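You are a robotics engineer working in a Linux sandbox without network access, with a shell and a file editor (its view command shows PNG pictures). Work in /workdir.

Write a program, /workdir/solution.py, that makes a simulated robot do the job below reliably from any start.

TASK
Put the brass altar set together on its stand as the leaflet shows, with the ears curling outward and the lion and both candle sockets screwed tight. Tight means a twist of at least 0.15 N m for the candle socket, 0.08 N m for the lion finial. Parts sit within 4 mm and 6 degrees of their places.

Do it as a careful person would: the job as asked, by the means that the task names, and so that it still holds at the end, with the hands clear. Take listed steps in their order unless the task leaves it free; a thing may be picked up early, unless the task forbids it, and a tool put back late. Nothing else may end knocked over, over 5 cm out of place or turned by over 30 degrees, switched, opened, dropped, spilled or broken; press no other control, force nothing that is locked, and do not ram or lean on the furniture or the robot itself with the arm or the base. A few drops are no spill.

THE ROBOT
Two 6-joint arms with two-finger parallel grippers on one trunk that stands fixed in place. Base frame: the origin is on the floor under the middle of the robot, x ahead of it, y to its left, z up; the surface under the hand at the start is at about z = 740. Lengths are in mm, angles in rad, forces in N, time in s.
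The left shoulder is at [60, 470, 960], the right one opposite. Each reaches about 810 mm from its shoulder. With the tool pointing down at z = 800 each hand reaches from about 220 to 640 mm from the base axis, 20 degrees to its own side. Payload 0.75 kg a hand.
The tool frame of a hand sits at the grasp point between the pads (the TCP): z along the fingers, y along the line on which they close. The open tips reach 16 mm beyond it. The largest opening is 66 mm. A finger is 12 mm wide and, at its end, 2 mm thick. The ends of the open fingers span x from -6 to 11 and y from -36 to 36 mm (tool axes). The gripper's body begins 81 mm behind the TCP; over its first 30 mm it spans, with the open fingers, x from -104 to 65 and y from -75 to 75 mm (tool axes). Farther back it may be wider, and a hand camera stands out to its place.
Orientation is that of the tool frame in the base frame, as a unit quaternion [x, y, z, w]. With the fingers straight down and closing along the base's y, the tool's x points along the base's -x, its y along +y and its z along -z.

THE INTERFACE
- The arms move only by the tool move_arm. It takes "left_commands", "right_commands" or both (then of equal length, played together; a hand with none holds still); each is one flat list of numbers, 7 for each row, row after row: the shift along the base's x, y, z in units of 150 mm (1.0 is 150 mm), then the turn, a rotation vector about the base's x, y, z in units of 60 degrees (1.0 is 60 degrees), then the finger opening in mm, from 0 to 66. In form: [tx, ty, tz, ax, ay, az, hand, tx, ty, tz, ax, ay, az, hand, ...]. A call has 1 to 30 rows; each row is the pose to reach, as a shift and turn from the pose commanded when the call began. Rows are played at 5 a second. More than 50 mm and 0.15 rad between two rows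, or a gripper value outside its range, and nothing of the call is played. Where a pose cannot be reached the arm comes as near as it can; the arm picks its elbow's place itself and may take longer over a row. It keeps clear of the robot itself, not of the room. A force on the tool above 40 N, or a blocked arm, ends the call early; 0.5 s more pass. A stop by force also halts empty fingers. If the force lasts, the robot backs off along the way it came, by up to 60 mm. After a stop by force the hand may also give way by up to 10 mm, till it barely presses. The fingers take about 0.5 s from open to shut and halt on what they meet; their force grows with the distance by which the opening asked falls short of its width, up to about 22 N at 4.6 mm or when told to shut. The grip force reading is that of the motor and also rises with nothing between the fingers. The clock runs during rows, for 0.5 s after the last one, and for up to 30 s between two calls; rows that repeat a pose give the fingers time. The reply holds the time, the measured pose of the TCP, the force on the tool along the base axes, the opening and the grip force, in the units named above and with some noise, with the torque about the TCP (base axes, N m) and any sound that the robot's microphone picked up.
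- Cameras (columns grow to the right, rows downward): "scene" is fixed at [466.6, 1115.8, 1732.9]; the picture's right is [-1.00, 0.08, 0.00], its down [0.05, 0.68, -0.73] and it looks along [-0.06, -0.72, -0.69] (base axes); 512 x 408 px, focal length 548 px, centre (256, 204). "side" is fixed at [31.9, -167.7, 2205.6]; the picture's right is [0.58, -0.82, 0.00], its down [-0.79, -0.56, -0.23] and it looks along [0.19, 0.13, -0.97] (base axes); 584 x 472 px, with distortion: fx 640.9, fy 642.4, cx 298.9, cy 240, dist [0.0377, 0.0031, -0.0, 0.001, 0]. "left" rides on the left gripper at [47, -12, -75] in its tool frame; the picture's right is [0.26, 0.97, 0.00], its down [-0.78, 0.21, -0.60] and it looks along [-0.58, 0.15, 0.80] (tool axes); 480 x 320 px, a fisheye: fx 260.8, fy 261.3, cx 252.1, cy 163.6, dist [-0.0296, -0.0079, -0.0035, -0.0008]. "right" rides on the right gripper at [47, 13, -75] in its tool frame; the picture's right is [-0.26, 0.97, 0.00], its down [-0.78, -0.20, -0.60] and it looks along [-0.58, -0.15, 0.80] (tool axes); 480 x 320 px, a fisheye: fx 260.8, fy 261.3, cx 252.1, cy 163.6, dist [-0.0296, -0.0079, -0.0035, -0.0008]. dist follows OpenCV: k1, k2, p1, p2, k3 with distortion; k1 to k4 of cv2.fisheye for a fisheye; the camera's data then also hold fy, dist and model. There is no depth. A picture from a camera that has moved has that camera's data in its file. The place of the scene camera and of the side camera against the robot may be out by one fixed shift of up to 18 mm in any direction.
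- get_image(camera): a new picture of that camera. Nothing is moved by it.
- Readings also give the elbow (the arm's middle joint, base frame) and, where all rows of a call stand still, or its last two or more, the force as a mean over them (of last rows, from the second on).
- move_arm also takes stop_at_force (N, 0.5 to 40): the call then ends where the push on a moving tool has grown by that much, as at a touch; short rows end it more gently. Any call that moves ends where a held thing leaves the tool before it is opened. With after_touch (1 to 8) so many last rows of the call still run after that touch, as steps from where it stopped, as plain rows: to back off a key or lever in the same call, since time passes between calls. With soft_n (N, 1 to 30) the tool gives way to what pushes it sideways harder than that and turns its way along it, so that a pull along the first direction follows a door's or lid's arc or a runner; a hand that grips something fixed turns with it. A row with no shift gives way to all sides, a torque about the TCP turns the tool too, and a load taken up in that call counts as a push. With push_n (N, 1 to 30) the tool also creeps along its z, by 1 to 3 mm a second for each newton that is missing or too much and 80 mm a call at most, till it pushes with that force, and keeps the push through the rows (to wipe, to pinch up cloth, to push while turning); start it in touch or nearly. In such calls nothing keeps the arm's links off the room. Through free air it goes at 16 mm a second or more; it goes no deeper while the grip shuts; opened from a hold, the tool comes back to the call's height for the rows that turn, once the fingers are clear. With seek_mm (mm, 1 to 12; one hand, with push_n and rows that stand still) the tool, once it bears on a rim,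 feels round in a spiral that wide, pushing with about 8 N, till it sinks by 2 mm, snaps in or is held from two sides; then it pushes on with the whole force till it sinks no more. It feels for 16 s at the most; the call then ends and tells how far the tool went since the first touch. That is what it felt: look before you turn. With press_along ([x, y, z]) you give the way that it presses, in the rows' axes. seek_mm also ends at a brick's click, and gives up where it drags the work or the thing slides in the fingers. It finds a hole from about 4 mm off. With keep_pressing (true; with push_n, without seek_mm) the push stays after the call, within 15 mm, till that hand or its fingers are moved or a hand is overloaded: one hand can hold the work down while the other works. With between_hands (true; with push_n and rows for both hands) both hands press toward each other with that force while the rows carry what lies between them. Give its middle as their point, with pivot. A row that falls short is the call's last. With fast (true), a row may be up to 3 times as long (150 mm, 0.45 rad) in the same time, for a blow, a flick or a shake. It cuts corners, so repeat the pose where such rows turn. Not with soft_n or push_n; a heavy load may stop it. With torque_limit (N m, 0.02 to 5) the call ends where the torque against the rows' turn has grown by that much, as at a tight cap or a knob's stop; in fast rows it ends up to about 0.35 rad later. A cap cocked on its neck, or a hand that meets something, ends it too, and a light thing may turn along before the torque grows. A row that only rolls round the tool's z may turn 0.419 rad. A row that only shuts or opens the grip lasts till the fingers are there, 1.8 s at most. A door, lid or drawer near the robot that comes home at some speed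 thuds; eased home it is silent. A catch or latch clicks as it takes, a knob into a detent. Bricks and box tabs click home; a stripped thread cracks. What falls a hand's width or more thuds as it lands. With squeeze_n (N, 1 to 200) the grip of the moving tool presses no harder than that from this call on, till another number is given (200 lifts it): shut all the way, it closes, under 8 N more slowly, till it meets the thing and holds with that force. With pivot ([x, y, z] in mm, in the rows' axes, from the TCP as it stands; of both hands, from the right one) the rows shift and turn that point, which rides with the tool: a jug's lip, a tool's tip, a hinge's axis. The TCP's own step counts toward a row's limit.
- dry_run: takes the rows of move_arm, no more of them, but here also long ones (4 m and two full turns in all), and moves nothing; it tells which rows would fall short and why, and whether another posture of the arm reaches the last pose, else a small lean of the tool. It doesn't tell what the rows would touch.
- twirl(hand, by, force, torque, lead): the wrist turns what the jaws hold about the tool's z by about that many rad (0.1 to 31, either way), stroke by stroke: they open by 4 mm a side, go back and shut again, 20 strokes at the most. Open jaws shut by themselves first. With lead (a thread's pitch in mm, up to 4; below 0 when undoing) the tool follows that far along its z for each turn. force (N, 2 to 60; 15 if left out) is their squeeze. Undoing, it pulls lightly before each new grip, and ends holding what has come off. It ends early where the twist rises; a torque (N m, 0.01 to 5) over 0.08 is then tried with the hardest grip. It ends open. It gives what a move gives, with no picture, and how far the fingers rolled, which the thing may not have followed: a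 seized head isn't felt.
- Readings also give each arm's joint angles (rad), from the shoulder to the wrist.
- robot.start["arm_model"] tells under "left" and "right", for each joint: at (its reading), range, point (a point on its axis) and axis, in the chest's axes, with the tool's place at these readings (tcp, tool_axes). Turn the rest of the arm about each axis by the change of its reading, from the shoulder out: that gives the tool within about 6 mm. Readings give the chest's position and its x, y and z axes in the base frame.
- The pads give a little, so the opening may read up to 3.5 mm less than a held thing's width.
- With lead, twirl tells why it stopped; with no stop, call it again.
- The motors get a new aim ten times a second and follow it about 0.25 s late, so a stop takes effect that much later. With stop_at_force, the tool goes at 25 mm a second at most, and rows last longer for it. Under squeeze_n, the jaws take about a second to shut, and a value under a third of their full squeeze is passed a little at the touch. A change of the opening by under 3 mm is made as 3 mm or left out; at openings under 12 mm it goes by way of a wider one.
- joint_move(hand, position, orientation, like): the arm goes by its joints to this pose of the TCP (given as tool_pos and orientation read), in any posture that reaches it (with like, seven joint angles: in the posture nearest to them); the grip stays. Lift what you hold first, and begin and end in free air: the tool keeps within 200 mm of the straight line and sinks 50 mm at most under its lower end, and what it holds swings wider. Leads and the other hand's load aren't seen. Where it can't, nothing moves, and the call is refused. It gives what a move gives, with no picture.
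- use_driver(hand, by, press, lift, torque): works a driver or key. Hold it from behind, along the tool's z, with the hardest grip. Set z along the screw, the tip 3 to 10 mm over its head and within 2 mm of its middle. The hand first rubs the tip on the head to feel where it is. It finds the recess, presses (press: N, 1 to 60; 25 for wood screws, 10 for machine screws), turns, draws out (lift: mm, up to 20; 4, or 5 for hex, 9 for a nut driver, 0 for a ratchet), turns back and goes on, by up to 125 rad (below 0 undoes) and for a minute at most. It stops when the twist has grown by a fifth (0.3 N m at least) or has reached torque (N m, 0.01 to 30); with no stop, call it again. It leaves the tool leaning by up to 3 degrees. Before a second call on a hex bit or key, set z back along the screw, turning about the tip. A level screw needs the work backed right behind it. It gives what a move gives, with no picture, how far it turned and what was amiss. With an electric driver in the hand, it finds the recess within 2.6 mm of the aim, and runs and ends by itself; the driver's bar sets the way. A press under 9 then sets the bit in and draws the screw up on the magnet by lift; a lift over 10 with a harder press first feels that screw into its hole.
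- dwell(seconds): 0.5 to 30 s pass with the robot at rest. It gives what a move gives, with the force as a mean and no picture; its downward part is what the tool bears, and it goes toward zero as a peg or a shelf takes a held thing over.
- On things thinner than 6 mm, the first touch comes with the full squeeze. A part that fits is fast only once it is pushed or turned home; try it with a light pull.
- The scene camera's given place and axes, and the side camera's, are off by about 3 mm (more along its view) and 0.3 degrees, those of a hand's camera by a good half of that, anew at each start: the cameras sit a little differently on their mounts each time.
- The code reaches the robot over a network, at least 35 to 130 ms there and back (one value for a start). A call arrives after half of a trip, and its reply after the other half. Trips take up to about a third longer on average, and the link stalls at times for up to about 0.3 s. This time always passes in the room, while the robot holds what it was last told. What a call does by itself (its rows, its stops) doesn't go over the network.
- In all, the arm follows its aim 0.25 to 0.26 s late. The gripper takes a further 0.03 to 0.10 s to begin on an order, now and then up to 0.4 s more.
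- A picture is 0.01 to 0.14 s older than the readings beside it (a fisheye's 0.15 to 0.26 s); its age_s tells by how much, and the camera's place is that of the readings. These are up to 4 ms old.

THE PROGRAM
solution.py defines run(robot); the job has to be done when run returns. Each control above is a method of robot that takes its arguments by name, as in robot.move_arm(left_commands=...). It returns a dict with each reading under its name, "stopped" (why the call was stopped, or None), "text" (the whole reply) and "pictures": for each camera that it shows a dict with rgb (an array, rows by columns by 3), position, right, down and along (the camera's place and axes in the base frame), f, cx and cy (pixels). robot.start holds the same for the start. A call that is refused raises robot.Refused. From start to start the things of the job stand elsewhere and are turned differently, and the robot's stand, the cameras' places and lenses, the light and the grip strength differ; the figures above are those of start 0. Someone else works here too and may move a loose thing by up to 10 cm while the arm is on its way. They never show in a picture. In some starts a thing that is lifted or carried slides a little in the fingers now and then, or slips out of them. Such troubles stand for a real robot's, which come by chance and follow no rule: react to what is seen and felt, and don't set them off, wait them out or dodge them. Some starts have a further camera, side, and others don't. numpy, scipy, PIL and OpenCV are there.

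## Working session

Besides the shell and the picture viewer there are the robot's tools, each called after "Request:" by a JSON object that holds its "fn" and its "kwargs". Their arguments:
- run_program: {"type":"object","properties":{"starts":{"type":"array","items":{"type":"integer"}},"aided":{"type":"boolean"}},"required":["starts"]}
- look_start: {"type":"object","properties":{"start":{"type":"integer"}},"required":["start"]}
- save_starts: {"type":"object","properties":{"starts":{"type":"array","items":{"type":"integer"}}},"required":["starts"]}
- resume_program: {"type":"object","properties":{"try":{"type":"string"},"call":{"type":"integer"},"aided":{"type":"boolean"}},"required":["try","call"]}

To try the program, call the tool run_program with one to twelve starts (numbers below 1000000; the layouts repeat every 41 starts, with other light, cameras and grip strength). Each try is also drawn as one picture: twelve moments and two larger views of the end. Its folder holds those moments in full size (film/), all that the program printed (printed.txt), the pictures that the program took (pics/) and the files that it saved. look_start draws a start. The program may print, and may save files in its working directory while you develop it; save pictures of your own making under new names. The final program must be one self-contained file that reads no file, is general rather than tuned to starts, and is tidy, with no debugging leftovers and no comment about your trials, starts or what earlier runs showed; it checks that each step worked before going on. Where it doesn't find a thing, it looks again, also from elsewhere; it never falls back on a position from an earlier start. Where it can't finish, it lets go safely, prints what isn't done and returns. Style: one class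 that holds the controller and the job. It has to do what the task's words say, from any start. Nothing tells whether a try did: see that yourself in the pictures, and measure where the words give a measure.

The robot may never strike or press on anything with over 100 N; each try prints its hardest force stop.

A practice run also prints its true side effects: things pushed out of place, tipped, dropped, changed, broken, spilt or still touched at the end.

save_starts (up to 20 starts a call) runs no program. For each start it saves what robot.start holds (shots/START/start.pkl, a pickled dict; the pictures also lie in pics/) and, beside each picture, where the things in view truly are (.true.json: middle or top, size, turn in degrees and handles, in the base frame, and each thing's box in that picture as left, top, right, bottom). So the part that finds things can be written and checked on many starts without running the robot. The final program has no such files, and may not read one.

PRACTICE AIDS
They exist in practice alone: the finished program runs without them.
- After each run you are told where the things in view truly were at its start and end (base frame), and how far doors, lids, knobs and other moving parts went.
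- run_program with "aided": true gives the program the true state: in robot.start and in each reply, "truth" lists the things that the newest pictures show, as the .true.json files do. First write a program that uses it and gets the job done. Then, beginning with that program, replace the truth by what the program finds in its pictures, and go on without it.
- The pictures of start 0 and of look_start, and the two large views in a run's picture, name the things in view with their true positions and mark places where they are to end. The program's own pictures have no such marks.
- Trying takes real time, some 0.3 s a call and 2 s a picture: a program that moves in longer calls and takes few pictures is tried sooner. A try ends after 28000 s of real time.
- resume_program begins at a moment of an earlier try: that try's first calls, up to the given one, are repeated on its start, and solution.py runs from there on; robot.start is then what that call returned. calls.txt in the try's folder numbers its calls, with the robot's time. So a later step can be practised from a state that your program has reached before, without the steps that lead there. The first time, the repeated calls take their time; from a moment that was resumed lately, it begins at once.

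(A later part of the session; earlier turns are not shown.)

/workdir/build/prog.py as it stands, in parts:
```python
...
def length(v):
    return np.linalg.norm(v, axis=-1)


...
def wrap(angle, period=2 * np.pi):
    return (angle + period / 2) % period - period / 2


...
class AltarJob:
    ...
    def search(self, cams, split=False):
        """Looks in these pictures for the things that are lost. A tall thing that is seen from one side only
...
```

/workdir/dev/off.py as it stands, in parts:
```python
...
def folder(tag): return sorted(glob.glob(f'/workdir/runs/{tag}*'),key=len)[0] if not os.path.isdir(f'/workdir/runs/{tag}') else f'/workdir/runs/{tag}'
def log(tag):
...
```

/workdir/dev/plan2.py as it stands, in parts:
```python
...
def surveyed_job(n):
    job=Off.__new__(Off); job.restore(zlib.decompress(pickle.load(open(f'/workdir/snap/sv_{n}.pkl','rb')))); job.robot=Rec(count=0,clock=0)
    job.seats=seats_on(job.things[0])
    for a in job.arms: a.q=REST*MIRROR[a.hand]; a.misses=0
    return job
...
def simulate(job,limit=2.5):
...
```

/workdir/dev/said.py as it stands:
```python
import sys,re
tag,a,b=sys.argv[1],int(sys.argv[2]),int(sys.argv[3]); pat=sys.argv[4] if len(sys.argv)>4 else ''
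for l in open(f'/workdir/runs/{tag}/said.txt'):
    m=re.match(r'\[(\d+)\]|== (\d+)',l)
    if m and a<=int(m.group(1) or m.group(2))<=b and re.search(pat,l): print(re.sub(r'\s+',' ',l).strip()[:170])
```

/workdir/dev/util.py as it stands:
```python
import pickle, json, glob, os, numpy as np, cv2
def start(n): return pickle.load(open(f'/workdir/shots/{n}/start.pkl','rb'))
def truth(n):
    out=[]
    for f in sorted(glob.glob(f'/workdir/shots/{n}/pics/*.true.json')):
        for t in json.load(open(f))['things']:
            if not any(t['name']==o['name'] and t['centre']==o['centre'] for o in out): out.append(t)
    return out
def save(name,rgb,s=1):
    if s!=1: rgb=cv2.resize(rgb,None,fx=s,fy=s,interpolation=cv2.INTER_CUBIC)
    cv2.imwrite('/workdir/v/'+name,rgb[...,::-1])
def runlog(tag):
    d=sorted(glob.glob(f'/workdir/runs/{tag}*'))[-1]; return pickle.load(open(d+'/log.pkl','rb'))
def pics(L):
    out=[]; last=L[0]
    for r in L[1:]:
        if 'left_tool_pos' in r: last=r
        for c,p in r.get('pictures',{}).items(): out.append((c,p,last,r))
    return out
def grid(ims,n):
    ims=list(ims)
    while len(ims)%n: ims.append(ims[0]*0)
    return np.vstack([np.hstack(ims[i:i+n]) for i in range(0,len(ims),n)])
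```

```bash
cd /workdir/dev; export OMP_NUM_THREADS=1; cat > thr3.py <<'E'
"""True total thread angle of the socket that truth lists."""
from off import *
for tag in sys.argv[1:]:
    calls,seen=log(tag); text=open(folder(tag)+'/said.txt').read()
    crack=[n for n in calls if re.search('crack',calls[n][2]['text'])]
    said={int(m[1]):[float(x) for x in m.groups()[1:]] for m in re.finditer(r'\[(\d+)\] turned (\S+) twist (\S+) F (\S+) gap (\S+) z (\S+)',text)}
    screws=[(int(m[1]),m[2]) for m in re.finditer(r'\[(\d+)\] screw \w+ pitch (\S+)',text)]; ends=[int(m[1]) for m in re.finditer(r'\[(\d+)\] tight total',text)]
    for n0,pitch in screws:
        n1=min([e for e in ends if e>n0],default=max(calls)); rows=[]
        for n in range(n0,n1+1):
            if n not in calls: continue
            r=calls[n][2]; tr=r.get('truth') or []
            for so in [t for t in tr if t['name']=='candle socket' and t['centre'][2]>925]:
                f=[t for t in tr if t['name']=='candlestick foot' and length(np.array(t['centre'][:2])-so['centre'][:2])<10]
                if f: rows.append((n,so['yaw']-f[0]['yaw'],f[0]['yaw']))
        if not rows: continue
        rows=np.array(rows); steps=(20-np.diff(rows[:,1]))%360-20; total=np.r_[0,np.cumsum(steps)]
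        if total[-1]<500: continue
        spin=-wrap(np.diff(rows[:,2]),360); k=[i for i in range(len(spin)) if total[i+1]>1300 and spin[i]>=2 and steps[i]<=1]
        late=[said[n] for n,t in zip(rows[:,0],total) if n in said and t>1300]; tw=np.array([s[1] for s in late]); F=np.array([s[2] for s in late])
        m3=lambda v: np.convolve(v,np.ones(3)/3,'valid').max() if len(v)>2 else v.mean()
        print(tag,'pitch',pitch,'total',total[-1],'first spin at',total[k[0]] if k else None,'twist3',round(m3(tw),2),'max',tw.max(),'F3',round(m3(F),1),'crack' if crack else '')
E
python thr3.py 024_start{0,2,3,11,13,15,19,21} 025_start{22,23,24,25,26,27,28,29,30,31,32,33}
```

```text
024_start0 pitch 0.0 total 1465.0 first spin at 1439.0 twist3 0.37 max 0.43 F3 21.5 
024_start2 pitch 0.0 total 1462.0 first spin at 1433.0 twist3 0.36 max 0.48 F3 22.3 
024_start3 pitch 0.0 total 1484.0 first spin at 1455.0 twist3 0.33 max 0.34 F3 19.2 
024_start11 pitch 25.0 total 1493.0 first spin at 1439.0 twist3 0.28 max 0.33 F3 20.6 
024_start13 pitch 0.0 total 1465.0 first spin at 1433.0 twist3 0.33 max 0.4 F3 20.6 
024_start19 pitch 0.0 total 1474.0 first spin at 1456.0 twist3 0.32 max 0.36 F3 18.4 
024_start21 pitch 0.0 total 1461.0 first spin at 1438.0 twist3 0.36 max 0.43 F3 19.5 
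025_start22 pitch 25.0 total 1472.0 first spin at 1438.0 twist3 0.24 max 0.28 F3 17.5 
025_start23 pitch 0.0 total 1465.0 first spin at 1465.0 twist3 0.16 max 0.25 F3 8.8 
025_start24 pitch 0.0 total 1454.0 first spin at 1437.0 twist3 0.23 max 0.28 F3 14.0 
025_start25 pitch 0.0 total 1451.0 first spin at 1435.0 twist3 0.23 max 0.31 F3 13.6 
025_start26 pitch 0.0 total 1453.0 first spin at 1440.0 twist3 0.24 max 0.3 F3 12.7 
025_start27 pitch 0.0 total 1454.0 first spin at 1440.0 twist3 0.28 max 0.29 F3 14.9 
025_start28 pitch 0.0 total 1453.0 first spin at 1445.0 twist3 0.25 max 0.29 F3 13.8 
025_start29 pitch 0.0 total 1451.0 first spin at 1448.0 twist3 0.22 max 0.23 F3 9.6 
025_start30 pitch 35.0 total 1447.0 first spin at 1440.0 twist3 0.31 max 0.36 F3 10.3 
025_start31 pitch 0.0 total 1465.0 first spin at 1454.0 twist3 0.22 max 0.26 F3 15.2 
025_start32 pitch 0.0 total 1453.0 first spin at 1448.0 twist3 0.22 max 0.25 F3 13.3 
025_start33 pitch 0.0 total 1454.0 first spin at 1433.0 twist3 0.2 max 0.23 F3 16.3 
```

```bash
cd /workdir; grep -n "threaded(" old/src024/d_parts.py; grep -n -A32 "def stroke" old/src024/g_work.py; cd dev; python thr2.py 024_start{0,2,3,11,13,15,19,21} | grep socket | cut -c1-330;  python thr2.py 025_start{23,25,26,27,28,29,30,31,32,33} | cut -c1-250
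```

```text
44:def threaded(twist, press, height, width, bite, flats=None):
105:        [(7.5, 90), (7.5, -90)], thread=threaded(0.08, (11, 14), 5.5, 27, 12.5, np.array([-22.5, 22.5]) * DEG)),
130:        thread=threaded(0.15, (10, 28), 20, 28, 11)),
334:    def stroke(self, arm, thing, span, drags, late, steps):
335-        """Turns a gripped part by up to an angle while pressing on it. Late on its thread it goes in small steps, so
336-        many at first and whenever the twist rises. Drags collects the wrist's twists while the part runs freely.
337-        Returns the angle, and whether the part took a firm twist."""
338-        thread, axis, turned, twists, firm = thing.form.thread, pose(thing.T[:3, 3]), 0.0, [0.0, 0.0], False
339-        start = self.tool(arm)[2, 3]
340-        while span - turned > 3 * DEG and not firm:
341-            arm.press = min(thread.press[0] + 3 * sum(twist > 0.08 for twist in twists), thread.press[1])
342-            if steps:
343-                stopped, angle = self.turn(arm, axis, 3.5 * DEG, 12.0, rest=1)
344-            else:
345-                stopped, angle = self.turn(arm, axis, min(span - turned, 180 * DEG), 38.0, rest=1,
346-                                           torque_limit=0.07 if late else 0.2)
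347-            along = -self.tool(arm)[:3, 2]
348-            turned += angle
349-            twists.append((arm.torque @ along - np.median(drags)) / along[2])
350-            firm = twists[-1] > 0.45 or min(twists[-3:]) > thread.twist + 0.09
351-            self.say("turned", round(turned / DEG), "twist", round(twists[-1], 2), "F", arm.force[2], "gap", arm.gap, "z", round(self.tool(arm)[2, 3] - axis[2, 3], 1))  # dev
352-            if (stopped and "torque" not in stopped or arm.gap < thread.holds[0].width - 5
353-                    or self.tool(arm)[2, 3] < start - 6):
354-                break
355-            if not stopped and not steps and not late:
356-                drags.append(arm.torque @ along)
357-            steps = 3 if stopped or twists[-1] > 0.07 else max(steps - 1, 0)
358-        arm.press = 0.0
359-        self.play(arm, arm.q[None], learn=False, rest=1)
360-        return turned, firm
361-
362-    def screw(self, seat):
363-        """Screws the part that stands on its thread down, stroke by stroke, until it takes a firm twist, and does so
364-        again at once with a new grip."""
365-        thing, thread = seat.thing, seat.thing.form.thread
366-        arm, hold, yaws = self.best_stroke(seat)
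start0 socket right pitch 8.0 span 165: [156° 0.14 F18 dz-8 ] [26° 0.22 F16 dz-4 ] [46° 0.22 F19 dz-1 ] [164° 0.13 F4 dz0 ] [54° 0.25 F17 dz-2 ] [27° 0.15 F14 dz-3 ] [32° 0.10 F14 dz-3 ] [164° -0.04 F8 dz-0 ]
start0 socket right pitch 0.0 span 325: [63° 0.31 F25 dz-2 ] [39° 0.18 F16 dz-8 ] [106° 0.36 F24 dz-1 ] [27° 0.31 F17 dz-1 ]
start0 socket left pitch 0.0 span 325: [169° 0.25 F15 dz-0 r-149] [32° 0.13 F14 dz-6 r-150] [36° 0.18 F15 dz-6 r-150] [53° 0.37 F22 dz-3 r-155] [74° 0.26 F17 dz-2 r-156] [41° 0.15 F14 dz-7 r-157] [204° 0.29 F17 dz-2 r-159] [24° 0.09 F14 dz-6 r-159]
start2 socket left pitch 0.0 span 325: [158° 0.27 F16 dz-3 r75] [66° 0.34 F16 dz-4 r71] [47° 0.30 F20 dz-8 r70] [59° 0.33 F23 dz-2 r68] [21° 0.13 F11 dz-7 r68] [45° 0.32 F23 dz-2 r67] [51° 0.30 F16 dz-6 r66] [36° 0.36 F20 dz-1 r65]
start2 socket right pitch 15.0 span 150: [149° 0.15 F23 dz-1 ] [29° 0.27 F18 dz-1 ] [35° 0.29 F16 dz-3 ]
start3 socket left pitch 0.0 span 325: [202° 0.26 F17 dz-2 r-26] [51° 0.14 F14 dz-6 r-27] [54° 0.33 F20 dz-0 r-30] [51° 0.22 F17 dz-6 r-30] [253° 0.24 F17 dz-4 r-31] [91° 0.26 F21 dz-2 r-34] [62° 0.26 F19 dz-6 r-36] [39° 0.12 F12 dz-6 r-36]
start3 socket right pitch 25.0 span 150: [17° 0.28 F16 dz-1 ] [50° 0.26 F18 dz-1 ]
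start11 socket left pitch 0.0 span 325: [188° 0.23 F16 dz-5 ] [52° 0.27 F15 dz-1 ] [43° 0.28 F17 dz-2 ]
start11 socket left pitch 25.0 span 100: [85° 0.12 F13 dz-8 r114] [24° 0.17 F13 dz-2 r113] [61° 0.23 F16 dz-3 r106] [27° 0.23 F18 dz-3 r104] [24° 0.21 F13 dz-3 r104] [82° 0.16 F16 dz-1 r104] [23° 0.21 F15 dz-5 r103] [33° 0.28 F12 dz-2 r103]
start11 socket left pitch 25.0 span 105: [39° 0.23 F18 dz-6 r92] [40° 0.20 F18 dz-8 r91] [35° 0.19 F18 dz-5 r90] [104° 0.07 F8 dz-2 r89] [16° 0.19 F13 dz-1 r90] [104° 0.03 F6 dz0 r88] [29° 0.23 F18 dz-6 r88] [62° 0.21 F17 dz-17 r84]
start13 socket left pitch 0.0 span 325: [164° 0.23 F15 dz-6 r-107] [68° 0.20 F16 dz-5 r-108] [31° 0.11 F12 dz-7 r-108] [46° 0.33 F22 dz-1 r-114] [42° 0.27 F22 dz-8 r-117] [31° 0.17 F13 dz-6 r-117] [43° 0.11 F14 dz-7 r-117] [56° 0.17 F17 dz-7 r-117]
start13 socket right pitch 0.0 span 325: [171° 0.29 F18 dz-2 ] [27° 0.19 F14 dz-7 ] [67° 0.27 F17 dz-1 ] [22° 0.14 F12 dz-6 ] [54° 0.21 F15 dz-5 ] [60° 0.15 F15 dz-5 ] [44° 0.21 F13 dz-5 ] [39° 0.15 F16 dz-6 ]
start13 socket right pitch 0.0 span 325: [56° 0.21 F18 dz-7 ] [62° 0.19 F16 dz-4 ] [112° 0.10 F14 dz-5 ] [36° 0.11 F14 dz-6 ] [242° 0.14 F16 dz-6 ] [48° 0.14 F14 dz-6 ] [54° 0.37 F22 dz-1 ] [71° 0.26 F17 dz-7 ]
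start15 socket left pitch 25.0 span 150: [149° 0.10 F10 dz-1 ] [20° 0.22 F14 dz-12 ] [12° 0.00 F-0 dz0 ] [12° 0.15 F10 dz-1 ] [13° 0.07 F8 dz-1 ] [18° 0.24 F12 dz-2 ] [7° -0.06 F0 dz0 ] [11° 0.09 F11 dz-1 ]
start15 socket left pitch 15.0 span 140: [21° 0.23 F15 dz-8 ] [29° 0.13 F19 dz-2 ] [140° -0.06 F1 dz0 ] [30° 0.24 F18 dz-1 ] [140° -0.11 F1 dz0 ] [122° 0.02 F6 dz-1 ] [33° 0.10 F12 dz-3 ] [139° 0.08 F10 dz-7 ]
start15 socket left pitch 15.0 span 140: [27° 0.17 F18 dz-10 ] [31° 0.15 F18 dz-2 ] [28° 0.15 F17 dz-2 ] [10° -0.08 F10 dz-1 ] [15° -0.18 F0 dz0 ] [30° -0.05 F9 dz-1 ] [58° 0.18 F18 dz-2 ] [140° -0.07 F0 dz0 ]
start19 socket left pitch 0.0 span 325: [185° 0.32 F17 dz-1 r-134] [60° 0.29 F20 dz-1 r-137] [36° 0.13 F14 dz-6 r-138] [73° 0.29 F15 dz-1 r-139] [36° 0.32 F16 dz-2 r-141]
start19 socket right pitch 0.0 span 325: [227° 0.29 F18 dz-2 ] [50° 0.33 F22 dz-4 ] [194° 0.30 F18 dz-3 ] [43° 0.42 F24 dz-0 ]
start21 socket left pitch 0.0 span 325: [209° 0.27 F18 dz-2 r147] [42° 0.28 F19 dz-6 r146] [43° 0.36 F20 dz-2 r142] [18° 0.31 F14 dz-3 r141]
start21 socket right pitch 0.0 span 325: [194° 0.29 F19 dz-3 ] [44° 0.35 F18 dz-2 ]
start23 lion left pitch 25.0 span 130: [129° 0.15 F4 dz0 ] [60° 0.12 F5 dz0 ] [18° 0.23 F12 dz-1 ] [117° 0.11 F12 dz-2 ] [3° 0.46 F7 dz0 ]
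start23 socket left pitch 0.0 span 325: [13° 0.16 F10 dz-0 r96] [22° 0.16 F10 dz-2 r95]
start23 socket right pitch 0.0 span 325: [208° 0.21 F14 dz-2 ] [21° 0.21 F16 dz-2 ]
start25 lion left pitch 0.0 span 325: [226° 0.28 F7 dz-0 ] [5° 0.32 F4 dz-0 ]
start25 socket left pitch 0.0 span 325: [211° 0.16 F15 dz-9 r-86] [109° 0.23 F13 dz-9 r-89] [21° 0.17 F10 dz-3 r-89]
start25 socket left pitch 15.0 span 145: [35° 0.22 F16 dz-4 ] [39° 0.20 F15 dz-6 ] [20° 0.15 F13 dz-4 ] [9° 0.18 F12 dz-1 ]
start26 lion left pitch 0.0 span 325: [230° 0.28 F12 dz-0 ] [9° 0.25 F6 dz-0 ]
start26 socket left pitch 0.0 span 325: [152° 0.21 F13 dz-1 r58] [28° 0.24 F12 dz-1 r55]
start26 socket left pitch 25.0 span 125: [103° 0.22 F11 dz-1 ] [22° 0.23 F14 dz-0 ]
start27 lion left pitch 25.0 span 140: [139° 0.13 F4 dz0 ] [45° -0.09 F4 dz0 ] [140° -0.06 F4 dz0 ] [44° -0.03 F0 dz0 ] [140° -0.02 F4 dz0 ] [44° -0.09 F-0 dz0 ] [139° 0.05 F5 dz0 ] [37° 0.27 F8 dz-0 ]
start27 socket left pitch 0.0 span 325: [163° 0.22 F15 dz-0 r50] [66° 0.28 F14 dz-3 r47] [21° 0.19 F12 dz-1 r46]
start27 socket right pitch 15.0 span 135: [105° 0.21 F17 dz-2 ] [13° 0.22 F13 dz-2 ]
start28 lion left pitch 0.0 span 325: [10° 0.28 F10 dz-0 ]
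start28 socket left pitch 0.0 span 325: [187° 0.25 F15 dz0 r152] [52° 0.21 F13 dz-1 r151] [31° 0.21 F14 dz-4 r148]
start28 socket left pitch 35.0 span 115: [26° 0.21 F13 dz-0 ] [35° 0.21 F14 dz-0 ]
start29 lion left pitch 0.0 span 325: [226° 0.23 F11 dz0 ] [5° 0.44 F4 dz-0 ]
start29 socket left pitch 0.0 span 325: [226° 0.22 F11 dz-1 r-106] [23° 0.18 F10 dz-1 r-108]
start29 socket right pitch 35.0 span 135: [134° 0.21 F4 dz0 ] [135° 0.17 F6 dz0 ] [135° -0.05 F4 dz0 ] [135° -0.29 F4 dz0 ] [135° -0.04 F3 dz0 ] [135° -0.20 F2 dz0 ] [135° 0.04 F3 dz0 ] [134° 0.00 F6 dz-0 ]
start30 lion left pitch 25.0 span 130: [129° 0.11 F9 dz-0 ] [60° -0.13 F0 dz0 ] [129° 0.19 F13 dz-0 ] [50° -0.11 F-0 dz0 ] [129° 0.06 F8 dz-0 ] [57° 0.16 F8 dz0 ] [128° 0.23 F9 dz-0 ] [25° 0.33 F8 dz-0 ]
start30 socket left pitch 0.0 span 325: [176° 0.25 F15 dz-2 ] [231° 0.22 F14 dz-4 ] [22° 0.15 F9 dz-1 ]
start30 socket right pitch 35.0 span 105: [62° 0.28 F12 dz-1 r-146] [10° 0.25 F13 dz-0 r-146]
start31 lion left pitch 35.0 span 125: [60° 0.17 F4 dz0 ] [125° -0.15 F4 dz0 ] [60° -0.07 F5 dz0 ] [125° 0.03 F6 dz0 ] [65° -0.08 F3 dz0 ] [125° 0.13 F5 dz0 ] [55° -0.05 F6 dz0 ] [124° 0.08 F5 dz0 ]
start31 socket right pitch 25.0 span 150: [149° 0.13 F4 dz0 ] [150° -0.03 F2 dz0 ] [149° 0.13 F5 dz0 ] [150° 0.04 F3 dz0 ] [150° 0.12 F4 dz0 ] [149° 0.00 F3 dz0 ] [149° -0.02 F6 dz0 ] [12° 0.24 F12 dz-1 ]
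start31 socket left pitch 0.0 span 325: [203° 0.22 F15 dz-1 r-91] [35° 0.16 F16 dz-9 r-92] [15° 0.21 F10 dz-0 r-93]
start32 lion left pitch 0.0 span 325: [226° 0.18 F8 dz0 ] [5° 0.47 F8 dz-0 ]
start32 socket left pitch 0.0 span 325: [176° 0.21 F13 dz-1 r29] [31° 0.22 F14 dz-0 r26]
start32 socket right pitch 25.0 span 150: [148° 0.11 F7 dz-0 ] [21° 0.21 F14 dz-1 ] [35° 0.21 F14 dz-4 ]
start33 lion left pitch 25.0 span 125: [124° 0.10 F5 dz0 ] [54° -0.04 F8 dz0 ] [124° 0.03 F8 dz0 ] [64° 0.02 F8 dz0 ] [123° 0.21 F8 dz0 ] [41° 0.17 F11 dz-2 ] [12° 0.29 F12 dz-0 ]
start33 socket left pitch 0.0 span 325: [233° 0.20 F15 dz-8 r79] [42° 0.19 F12 dz-1 r78] [34° 0.16 F17 dz-1 r77]
start33 socket right pitch 15.0 span 155: [137° 0.21 F16 dz-8 ] [36° 0.16 F14 dz-5 ] [9° 0.16 F13 dz-0 ] [11° 0.18 F13 dz-0 ]
```

```bash
cd /workdir/dev; python said.py 025_start31 525 570 | cut -c1-170; python said.py 025_start31 605 640 | cut -c1-170; grep -c shifted ../runs/025_start*/said.txt | tr '\n' ' ' | sed 's/..\/runs\/025_//g;s/\/said.txt//g'
```

```text
== 525 t=1065 cpu=90 baluster
[525] leg baluster left cost 0.56 pitch 30.0 width 25
[528] near baluster 1.16 0.84 moved [ 0. 0.02 0. 0.04 -0.08 0.02]
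[530] at -0.02 off [ 0.16 -0.23 -0.01 -2.09 -0.84 -0.2 ]
[532] gap 0.0 of 25 moved [ 0. -0. 0.]
[532] SETBACK the fingers missed the baluster
== 534 t=1086 cpu=91 baluster
[534] leg baluster left cost 0.7 pitch 45.0 width 25
[536] near baluster 0.0 0.0 moved [ 0. 0. -0. -0.01 -0.02 0. ]
[536] lost baluster [353.97 273.44 740. ]
[536] SETBACK the baluster is no longer where it was
== 536 t=1092 cpu=91 baluster
[542] found baluster [440.97 261.66 740.01] lean 0
== 542 t=1103 cpu=92 baluster
[542] leg baluster left cost 0.82 pitch 45.0 width 25
[544] near baluster 1.04 0.67 moved [-0.02 0.03 0. -0.15 -0.02 0.02]
[546] at 0.66 off [-0.11 0.16 -0.09 -2.04 0.01 0.06]
[548] gap 23.2 of 25 moved [-2.85 1.63 -3.1 ]
[549] stopped: stopped in row 6 (left hand): the held thing left the tool; the commanded pose is now the
[550] SETBACK the baluster slipped out of the fingers
== 551 t=1120 cpu=93 baluster
[557] found baluster [440.94 262.11 740. ] lean 0
== 557 t=1130 cpu=94 baluster
[557] leg baluster left cost 1.2 pitch 60.0 width 25
[559] near baluster 0.91 0.64 moved [-0. 0.02 -0. 0.1 -0.38 0. ]
[561] at 0.42 off [ 0.24 -0.13 -0.33 -0.85 0.09 1.37]
[563] gap 25.0 of 25 moved [-1.84 0.22 -0.54]
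[565] held 0.6 in hand [ 2.45 -1.68 -0.25 3.1 3.68 -2.07] gap 25.0
[606] left off [-0.36 -0.02 0.3 1.06 -0.36 0.09] proof 1.19
== 607 t=1232 cpu=102 catcher
[607] leg catcher right cost 0.06 pitch 15.0 width 23
[610] near catcher 1.17 0.81 moved [ 0.01 0.01 -0. 0.24 0.09 -0.01]
[612] at 0.86 off [-0.16 0.16 -0.08 -0.22 1.27 0.21]
[615] gap 23.6 of 23 moved [ 0.57 -0.09 -0.33]
[616] stopped: stopped in row 5 (right hand): the held thing left the tool; the commanded pose is now the
[617] SETBACK the catcher slipped out of the fingers
== 618 t=1252 cpu=103 catcher
[625] found catcher [ 528.77 -444.13 740. ] lean 0
== 625 t=1275 cpu=103 catcher
[625] leg catcher right cost 0.36 pitch 30.0 width 23
[627] near catcher 1.09 0.79 moved [-0.01 -0.01 0. 0.38 0.67 -0. ]
[629] at 0.69 off [-0.3 0.16 0.06 0.37 0.12 -1.23]
[632] gap 22.3 of 23 moved [-0.12 0.52 0.07]
[634] held 0.72 in hand [ 0.73 -0.49 -0.25 0.49 0.35 0.55] gap 22.3
[640] view 0.63 0.17 271.0 cos -0.07 changed [ 0.03 0.06 -0.47]
start22:0 start23:3 start24:0 start25:2 start26:0 start27:0 start28:2 start29:0 start30:2 start31:1 start32:0 start33:3 
```

```bash
cd /workdir; sed -n 250,545p src/e_job.py
```

```text
    def in_view(self, cam, things, y):
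        """The fingers and things in the camera's frame after the change y of the filter's state and of each body's
        own misfit; and how their twists follow y."""
        arm, carriers, entries = cam.arm, {None: (np.eye(4), np.zeros((6, len(y))))}, []
        for stance in cam.stances:
            hand, span = stance.arm.hand, stance.arm.span
            links, moves = self.links(stance.arm, stance.q, stance.arm.error + y[span]), np.zeros((6, len(y)))
            moves[:, span[:6]] = moves[:, span[18:]] = joint_twists(links)
            moves[:, span[6:12]] = adjoint(SHOULDER[hand])
            carriers[hand] = links[-1], moves
            entries += [(finger, hand, at(y=side * stance.gap / 2), None) for finger, side in zip(FINGERS, (1, -1))]
        entries += [(t.form.mesh, t.holder and t.holder.hand, t.T @ nudge(y[t.span]), t.span) for t in things]
        tool, eye_moves = carriers[arm.hand][0], carriers[arm.hand][1].copy()
        eye = tool @ arm.mount @ nudge((arm.error + y[arm.span])[12:18])
        eye_moves[:, arm.span[12:18]] = adjoint(eye)
        bodies, blocks = [], []
        for index, (shape, hand, T, span) in enumerate(entries):
            T, own = carriers[hand][0] @ T, len(self.cov) + 6 * index + np.arange(6)
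            block = adjoint(inverse(T)) @ (carriers[hand][1] - eye_moves)
            block[:, own] = np.eye(6)
            if span is not None:
                block[:, span] = np.eye(6)
            bodies.append((shape, inverse(eye) @ T @ nudge(y[own])))
            blocks.append(block)
        return bodies, np.concatenate(blocks)

    @staticmethod
    def misfit(cam, shape, T, floor):
        """The covariance of the twist by which a body's outline may seem to be off in one picture."""
        sight = shape.middle - inverse(T)[:3, 3]
        pixel = length(sight) / cam.f[0]
        shift = floor + 0.2 * pixel
        A = adjoint(pose(shape.middle)) * np.r_[np.full(3, shift / shape.radius), np.full(3, shift)]
        depth = np.r_[0, 0, 0, sight * 0.25 * pixel / shape.radius]
        return A @ A.T + np.outer(depth, depth)

    def absorb(self, cam, only=None, turn=(0, 0, 0), with_fingers=False):
        """Corrects the arms' errors and the things' poses by the edges in a picture, or by those of some things."""
        stale = cam.stances[0].read is not cam.arm.read
        if stale:
            self.new_stance(cam.arm)
        self.pose_camera(cam)
        things = [thing for thing in self.things if not thing.lost]
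        size, count = len(self.cov), len(things) + 4
        self.cov[cam.arm.span[:18], cam.arm.span[:18]] += (0.006 * ARM_DOUBT) ** 2
        prior = block_diag(self.cov, *[self.misfit(cam, *body, 0.08 if index > 3 else 0.8)
                                       for index, body in enumerate(cam.bodies)])
        y = np.zeros(len(prior))
        y[cam.arm.span[12:15]] = turn
        wanted = [k for k, thing in enumerate(things, 4) if only is None or any(thing is other for other in only)]
        for index in wanted:
            things[index - 4].fit = None
        for reach, lenient, shrink in ((12, 0.05, (1, 0.7, 0.5)), (7, 0.15, (0.4, 0.25, 0.15)), (4, 0.3, (0.1, 0, 0))):
            bodies, A = self.in_view(cam, things, y)
            e = visible_edges(cam, bodies, [0, 1] * with_fingers + wanted)
            if e is None:
                return
            find_edges(cam, e, reach, lenient)
            J = np.zeros((len(e.x), count, 6))
            J[np.arange(len(e.x)), e.body] = np.c_[cross(e.x, e.normal), e.normal] / e.size[:, None]
            J, spread_of = J.reshape(len(e.x), -1), prior @ A.T
            S, start = A @ spread_of, A @ y
            wide = np.minimum(np.sqrt(((J @ S) * J).sum(1)) * 1.5, 6.0)
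            worth = np.minimum(1, (60 + 0.1 * np.bincount(e.body)) / (np.bincount(e.body) + 1))[e.body]  # errors are shared
            for share in shrink:
                sigma = np.hypot(share * wide, 0.9)
                offsets, trust = match(e, J @ (A @ y - start), sigma)
                weighted = J.T * worth * trust / sigma ** 2
                solver = np.linalg.inv(np.eye(len(S)) + weighted @ J @ S)
                y = spread_of @ (solver @ (weighted @ (offsets + J @ start)))
        self.cov -= spread_of[:size] @ solver @ weighted @ J @ spread_of[:size].T
        self.cov = (self.cov + self.cov.T) / 2
        for arm in self.arms:
            arm.error = arm.error + y[arm.span]
        for index, thing in enumerate(things, 4):
            thing.T = thing.T @ nudge(y[thing.span])
            mine = some(e, (e.body == index) & e.marked)
            if len(mine.x) >= 12:
                gain, seen = contrast(cam, mine, bodies[index][1], 1.7 * np.median(mine.size))
                thing.fit = gain / seen if seen >= max(12, len(mine.x) / 2) else None
        if stale:
            self.new_stance(cam.arm)
        self.pose_camera(cam)

    # ------------------------------------------------------------ finding things

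    def ground(self, spots):
        """The height of the table, or of the stand on it, at some spots."""
        local = carry(inverse(self.stand.T), np.concatenate([spots, 0 * spots[..., :1]], -1))
        return TABLE_Z + STAND_TOP * ((abs(local[..., :2]) < (190, 58)).all(-1) & (not self.stand.lost))

    def table_map(self, cams, stuffs, height):
        """For each cell at a height over the ground: in how many pictures it shows the stuffs, and is in view."""
        points = np.concatenate([GRID, self.ground(GRID)[..., None] + height], -1)
        like, free = np.zeros((2, len(cams), *GRID.shape[:2]), np.float32)
        for k, cam in enumerate(cams):
            X = carry(inverse(cam.T), points)
            uv = project(cam, X)
            free[k] = open_at(cam, uv) & (length(X) < 2.6 * (cam.T[2, 3] - TABLE_Z))
            like[k] = sum(stuff_at(cam, stuff, uv) for stuff in stuffs) * free[k]
        likely = like.sum(0) > 0.25 * free.sum(0)
        for k, cam in enumerate(cams):
            asked = likely & (free[k] > 0)
            X = carry(inverse(cam.T), points[asked])
            depth, stuff = first_hit(cam.bodies[2:], unit(X))
            free[k][asked] = (depth > length(X)) & ~np.isin(stuff, stuffs)
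        return (like * free).sum(0), free.sum(0)

    def blobs(self, cams, stuffs, height, split):
        """The patches of some stuffs that no known thing accounts for, or their lobes."""
        shown, seen = self.table_map(cams, stuffs, height)
        mask = ndimage.binary_opening(shown > (0.5 if split else 0.62) * seen + 0.1, np.ones((2, 2)))
        labels, count = ndimage.label(mask)
        if split and count:
            depth = ndimage.gaussian_filter(ndimage.distance_transform_edt(mask), 1.0)
            peaks, count = ndimage.label(mask & (depth == ndimage.maximum_filter(depth, 5)))
            labels = peaks[tuple(ndimage.distance_transform_edt(peaks == 0, return_indices=True)[1])] * mask
        found = [GRID[labels == k] for k in range(1, count + 1)]
        return [Rec(cells=cells, middle=cells.mean(0)) for cells in found if len(cells) > 6]

    def best_views(self, cams, point, count):
        """The pictures that show a point from nearest."""
        def rank(cam):
            X = carry(inverse(cam.T), point + 22 * np.r_[np.eye(3), -np.eye(3)[:2]])
            return length(X).mean() / (open_at(cam, project(cam, X)).mean() ** 3 + 1e-3)

        return [cam for cam in sorted(cams, key=rank)[:count] if rank(cam) < 2500]

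    def recognise(self, cams, form, middle, reach=14.0):
        """The best pose of a kind of part at rest near a spot, and its score."""
        tries = []
        for rest in form.rests:
            upright = lean_of(rest) < 0.1
            steps = 1 if upright and form.turns > 2 else 10 // (form.turns if upright else 1)
            for step in range(steps):
                frame = at(*middle, self.ground(middle), step * 36 * DEG)
                wide = spread((0, 0, 22 * (steps > 1)), (reach, reach, 0))
                tries.append(best_pose(cams[:3], form.mesh, frame @ rest, frame, wide, self.rng, 2, 120) + (wide,))
        refined = [best_pose(cams, form.mesh, T, pose(carry(T, form.mesh.middle)), 0.4 * wide, self.rng, 3, 100)
                   for T, _, wide in sorted(tries, key=lambda entry: -entry[1])[:2]]
        return max(refined, key=lambda entry: entry[1])

    def search(self, cams, split=False):
        """Looks in these pictures for the things that are lost. A tall thing that is seen from one side only
        stands at the near end of its patch."""
        if self.stand.lost:
            self.refind_stand(cams)
        for stuffs, height in (((PINE, RED), 20), ((BRASS,), 7), ((RED,), 6)):
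            wanted = [t for t in self.things if t.lost and np.bincount(t.form.mesh.stuff).argmax() == stuffs[0]]
            offers = []
            for blob in self.blobs([self.pose_camera(cam) for cam in cams], stuffs, height, split) if wanted else []:
                blob.views = self.best_views(cams, np.r_[blob.middle, self.ground(blob.middle) + 15], 5)
                for kind in sorted({thing.kind for thing in wanted}) if blob.views else []:
                    size = np.prod(np.ptp(KINDS[kind].mesh.V[:, :2], axis=0)) / CELL ** 2
                    nearest = np.argsort(sum(length(blob.cells - cam.T[:2, 3]) for cam in blob.views))
                    spots = [blob.middle, blob.cells[nearest[:int(0.7 * size)]].mean(0)]
                    if (0.5 if kind == "rack" else 0.15) < len(blob.cells) / size < 6:
                        offers += [(*self.recognise(blob.views, KINDS[kind], spot), kind, blob)
                                   for spot in spots[:1 + (length(spots[0] - spots[1]) > 12)]]
            for T, score, kind, blob in sorted(offers, key=lambda offer: -offer[1]):
                thing = next((t for t in wanted if t.lost and t.kind == kind), None)
                if thing and score > 0.4 and blob.views and self.confirm(blob.views, thing, T):
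                    blob.views = []
            if PINE in stuffs and not self.rack.lost and any(t.lost for t in self.all_of("ear") + self.all_of("candle")):
                self.fill_rack(cams)

    def confirm(self, cams, thing, T):
        """Takes a lost thing to rest at about a pose, if the edges in these pictures bear that out."""
        before = self.belief()
        self.set_down(thing, T, 3.0)
        for cam in cams:
            self.absorb(cam, [thing])
        thing.lost = self.borne_out(cams, thing) < 0.3
        T = thing.T
        self.believe(before)
        if not thing.lost:
            self.set_down(thing, T, 2.0)
        return not thing.lost

    def borne_out(self, cams, thing):
        return np.mean([support(self.pose_camera(cam, thing), thing.form.mesh, self.where(thing)) for cam in cams])

    def set_down(self, thing, T, doubt):
        """Notes that a thing rests at a pose, to within so many mm sideways."""
        upright = lean_of(T) < 0.1
        yaw = 0.01 if upright and thing.form.turns > 2 else min(2 * doubt / thing.form.mesh.radius / DEG, 8)
        tilt = 0.15 if upright else 4
        self.put(thing, T, spread((tilt, tilt, yaw), (doubt, doubt, 0.15 if upright else 1.0)), frame=pose(T[:3, 3]))

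    def fill_rack(self, cams):
        """Finds which way round the rack stands and what stands in its slots."""
        views = self.best_views([self.pose_camera(cam) for cam in cams], carry(self.rack.T, (0, 0, 50)), 5)
        options = []
        for R in (self.rack.T, self.rack.T @ at(yaw=np.pi)):
            found = []
            for kind, x in RACK_SLOTS:
                slot = R @ at(x, 0, RACK_FLOOR)
                if any(not t.lost and length(self.where(t)[:3, 3] - slot[:3, 3]) < 5 for t in self.all_of(kind)):
                    found.append((slot, 1.0, slot, None))
                    continue
                found.append(max((best_pose(views, KINDS[kind].mesh, slot @ at(yaw=yaw), slot, spread(1, (3, 3, 0)),
                                            self.rng, 2, 60) + (slot @ at(yaw=yaw), kind) for yaw in (0, np.pi)),
                                 key=lambda entry: entry[1]))
            options.append((sum(entry[1] for entry in found), found))
        for _, score, slot, kind in max(options, key=lambda option: option[0])[1]:
            thing = next((t for t in self.all_of(kind) if t.lost), None)
            if thing and score > 0.2:
                self.put(thing, slot, spread((2, 2, 3 if kind == "ear" else 0.01), (2, 2, 0.2)), frame=slot)

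    def stand_spot(self, cams):
        """The pose at which the stand covers the most wood and felt, if there is any."""
        shown, seen = self.table_map([self.pose_camera(cam) for cam in cams], (WOOD, RED), STAND_TOP)
        share = (shown / (seen + 1)).astype(np.float32)
        best = (0, None)
        for yaw in np.arange(0, 180, 5) * DEG:
            spots = abs(np.stack(np.mgrid[-50:51, -50:51], -1) * CELL @ at(yaw=yaw)[:2, :2])
            votes = cv2.filter2D(share, -1, (spots < (190, 58)).all(-1).astype(np.float32), borderType=0)
            if votes.max() > best[0]:
                best = (votes.max(), at(*GRID[np.unravel_index(votes.argmax(), votes.shape)], TABLE_Z, yaw))
        return best[1]

    def refind_stand(self, cams):
        """Finds the stand after it has been moved, and with it all that sits on it."""
        stand, known, T = self.stand, self.stand.T, self.stand_spot(cams)
        if T is not None:
            T = T @ at(yaw=np.pi * (T[:3, 0] @ known[:3, 0] < 0))
            for reach in (spread((0, 0, 7), (30, 30, 0)), spread((0, 0, 1.5), (6, 6, 0))):
                T = best_pose(cams, stand.form.mesh, T, pose(T[:3, 3]), reach, self.rng)[0]
            if self.confirm(cams, stand, T):
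                for thing in (thing for thing in self.things if thing.seat):
                    self.set_down(thing, stand.T @ inverse(known) @ thing.T, 2.0)

    def find_stand(self, cams):
        """Finds the stand in pictures whose cameras are not yet known well, and from it the arms' errors."""
        stand, T = self.stand, self.stand_spot(cams)
        if T is None:
            return False
        self.set_down(stand, T, 25.0)
        good = 0
        for cam in sorted(cams, key=lambda cam: -self.share_in_view(cam, stand)):
            if self.share_in_view(cam, stand) > 0.35:
                self.pose_camera(cam, stand)
                doubt = np.sqrt(np.diag(self.cov)[cam.arm.span[3:6]].sum()) / DEG
                T, score = best_pose([cam], stand.form.mesh, stand.T, cam.T, spread(min(3 * doubt + 2, 13), 0),
                                     self.rng, 5, 900)
                if score > 0.35:
                    self.absorb(cam, None, twist_of(inverse(cam.T) @ stand.T @ inverse(T) @ cam.T)[:3], True)
                    good += (stand.fit or 0) > 0.5
        stand.lost = good < 4
        return not stand.lost

    def share_in_view(self, cam, thing):
        points = carry(inverse(self.pose_camera(cam).T) @ thing.T, thing.form.balls[:, :3])
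        return open_at(cam, project(cam, points)).mean()

    def reabsorb(self, cams):
        """Fits everything to these pictures anew, starting from what is known."""
        self.cov[:48], self.cov[:, :48] = 0, 0
        self.cov[:48, :48] = np.diag(np.tile(np.r_[0.4 * ARM_DOUBT, np.full(6, ROUNDING)], 2) ** 2)
        for thing in self.things:
            if not thing.lost:
                self.loosen([thing], spread((0, 0, 1 if thing.form.turns <= 2 else 0), (2, 2, 0)))
        for cam in cams:
            self.absorb(cam, with_fingers=True)

    def map_room(self, cams):
        """Finds where the table is bare, and how far each spot over it is from things that aren't of the job."""
        cells = GRID[::2, ::2]
        levels = (np.arange(42) + 0.5) * 2 * CELL
        points = np.concatenate([cells, np.full(cells.shape[:2] + (1,), TABLE_Z)], -1)

        def sight(spots):
            shown, seen = np.zeros(spots.shape[:-1]), np.zeros(spots.shape[:-1])
            for cam in cams:
                uv = project(cam, carry(inverse(cam.T), spots))
                free = open_at(cam, uv) & (stuff_at(cam, BRASS, uv) < 0.5)
                shown, seen = shown + free * (stuff_at(cam, TEAL, uv) > 0.7), seen + free
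            return shown > np.minimum(0.3 * seen, 1), seen

        bare, seen = sight(points)
        hull = cv2.convexHull(np.argwhere(ndimage.binary_opening(bare, iterations=4))[:, ::-1].astype(np.int32))
        table = cv2.fillConvexPoly(np.zeros(bare.shape, np.uint8), hull, 1) > 0
        apart = clearance(pose(points + 5 * UP), np.zeros((1, 4)), self.solids(), 60.0)
        covered = ndimage.binary_opening(~bare & (seen > 1) & (apart > 10), np.ones((3, 3)))
        taken = ndimage.binary_opening(ndimage.binary_erosion(table, iterations=3) & covered & (apart > 30), iterations=2)
        taken = ndimage.binary_dilation(taken, iterations=4, mask=covered)
        filled = np.zeros(bare.shape + levels.shape, bool)
        filled[taken] = np.cumsum(sight(points[taken][:, None] + levels[:, None] * UP)[0], axis=1) < 2
        self.room = ndimage.distance_transform_edt(~filled, 2 * CELL).astype(np.float32)
        self.bare = ndimage.distance_transform_edt(table & ~taken, 2 * CELL)
```

```bash
cd /workdir/dev; export OMP_NUM_THREADS=1; cat > seeds.py <<'E'
from plan2 import *
for n in map(int,sys.argv[2:]):
    for seed in range(int(sys.argv[1])):
        job=surveyed_job(n); job.rng=np.random.default_rng(seed+10)
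        print(n,re.sub(r' <[^>]*>| \(slow.*','',simulate(job,4.0)),flush=True)
E
(STOP=foot python seeds.py 6 8 14 > /tmp/a.txt 2>&1 &) ; STOP=foot timeout 560 python seeds.py 6 20 1 > /tmp/b.txt 2>&1; sleep 20; cat /tmp/a.txt /tmp/b.txt; grep -h -A3 "lost " ../runs/02[45]_start*/said.txt | grep -E "lost|found" | cut -c1-80 | paste - - 
```

```text
8  bur>96:l-30/w56=4.4 ear~:r-30/w8=6.4 lion:NONE [lio l35:110]
8  bur>75:l-30/w56=4.4 ear~:r30/w8=6.7 lion:NONE [lio l35:110]
8  bur>64:l-30/w56=4.5 ear~:r-30/w8=6.1 lion:NONE [lio l35:110]
8  lioE>:l112/w47=22.3 lioE>:l129/w30=6.2 bur>73:l-30/w56=4.5 ear~:r-30/w8=6.2 lio*L:l90/w28=6.1 [lio l35:110]
8  lioE>:l108/w45=24.3 lioE>:l119/w40=7.2 bur>75:l-30/w56=4.5 ear~:r-30/w8=6.3 lio*L:l110/w28=7.4 [lio l35:110]
8  lioE>:l105/w42=18.0 bur>106:l-30/w56=4.6 ear~:r-30/w8=6.6 lio*L:l-110/w28=7.5 [lio l35:110]
14  lioE>:l127/w38=6.4 lio*L:l90/w28=6.2 [lio l25:135]
14  lioE:r110/w28=6.7 [lio l25:135]
14  lioE>:l123/w39=6.0 lio*L:l-75/w28=6.2 [lio l25:135]
14  lioE>:r111/w39=6.4 lio~:r110/w28=6.8 [lio l25:135]
14  lioE>:r125/w29=6.0 lio*L:r90/w28=7.3 [lio l25:135]
14  lioE>:l123/w42=6.2 lio*L:l75/w28=6.6 [lio l25:135]
20  lioE>:r-73/w35=7.9 balE:l60/w25=6.3 bur>55:l30/w56=4.5 ear~:r15/w8=5.7 [lio l25:105]
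20  lioE>:r-66/w32=9.8 balE:l60/w25=6.3 bur>30:l30/w56=4.6 ear~:r-30/w8=5.7 lio>21:r-61/w36=7.1 [lio l25:105]
20  lioE>:r-67/w36=7.8 balE:l60/w25=6.3 bur>49:l30/w56=4.4 ear~:r-30/w8=5.7 [lio l25:105]
20  lioE>:r-69/w35=7.3 balE:l60/w25=6.2 bur>59:l30/w56=5.1 ear~:r-15/w8=6.0 [lio l25:105]
20  lioE>:r-76/w35=10.5 balE:l60/w25=6.4 bur>83:l30/w56=4.1 lioE>:r-68/w39=7.1 ear~:r-30/w8=6.0 lio*L:r60/w28=8.3 [lio l25:105]
20  lioE>:r-66/w33=14.7 lioE>:r-73/w39=6.9 balE:l60/w25=6.3 bur>70:l30/w56=5.7 ear~:r15/w8=6.2 lio*L:r-60/w28=8.2 [lio l25:105]
1  fooE>:r-68/w6=6.6 bur>231:l-60/w5=18.0 bur>162:l30/w56=6.2 ear~:r-30/w8=6.2 lio*L:r110/w28=6.0 [lio l35:75]
1  fooE>:r-68/w6=6.6 bur>180:l-60/w5=12.8 bur:l45/w56=4.3 ear~:r-30/w8=6.0 lio*L:r110/w28=6.1 [lio l35:75]
1  fooE>:r-68/w6=6.6 bur>119:l60/w5=14.3 bur>41:l30/w56=5.8 ear~:r-15/w8=6.2 lio*L:r110/w28=6.1 [lio l35:75]
1  fooE>:r-68/w6=6.8 bur>100:l-60/w5=13.4 bur>36:l30/w56=6.3 bur:l55/w56=4.9 ear~:r-30/w8=5.7 lio*L:r110/w28=6.0 [lio l35:75]
1  fooE>:r-68/w6=6.7 bur>173:l-60/w5=14.6 bur>38:l30/w56=6.2 bur:l45/w56=4.1 ear~:r-30/w8=6.1 lio*L:l-90/w28=6.6 [lio l35:75]
1  fooE>:r-68/w6=6.6 bur>176:l-60/w5=14.6 bur>156:l30/w56=6.6 ear~:r15/w8=5.8 lio*L:r110/w28=6.1 [lio l35:75]
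[131] lost sleeve [475.11 190.95 739.94]	[141] lost lid [ 522.1  -332.77  739.96]
[148] found lid [ 510.4  -425.8   740.01] lean 0	[41] lost burner [615.3  306.16 740.02]
[47] found burner [572.1  243.96 740.06] lean 0	[701] lost socket [387.8  340.52 739.88]
[707] found socket [303.32 383.42 740.  ] lean 0	[142] lost lid [ 536.02 -118.6   739.87]
[148] found lid [ 464.34 -188.71  740.  ] lean 0	[419] lost baluster [310.52 259.07 740.04]
[425] found baluster [259.64 277.58 740.02] lean 0	[70] lost lion [610.    61.69 755.39]
[78] found lion [618.31  74.98 755.48] lean 98	[536] lost baluster [353.97 273.44 740.  ]
[542] found baluster [440.97 261.66 740.01] lean 0	[161] lost lid [528.5  139.02 740.03]
[168] found lid [522.43  67.86 740.  ] lean 0	
```

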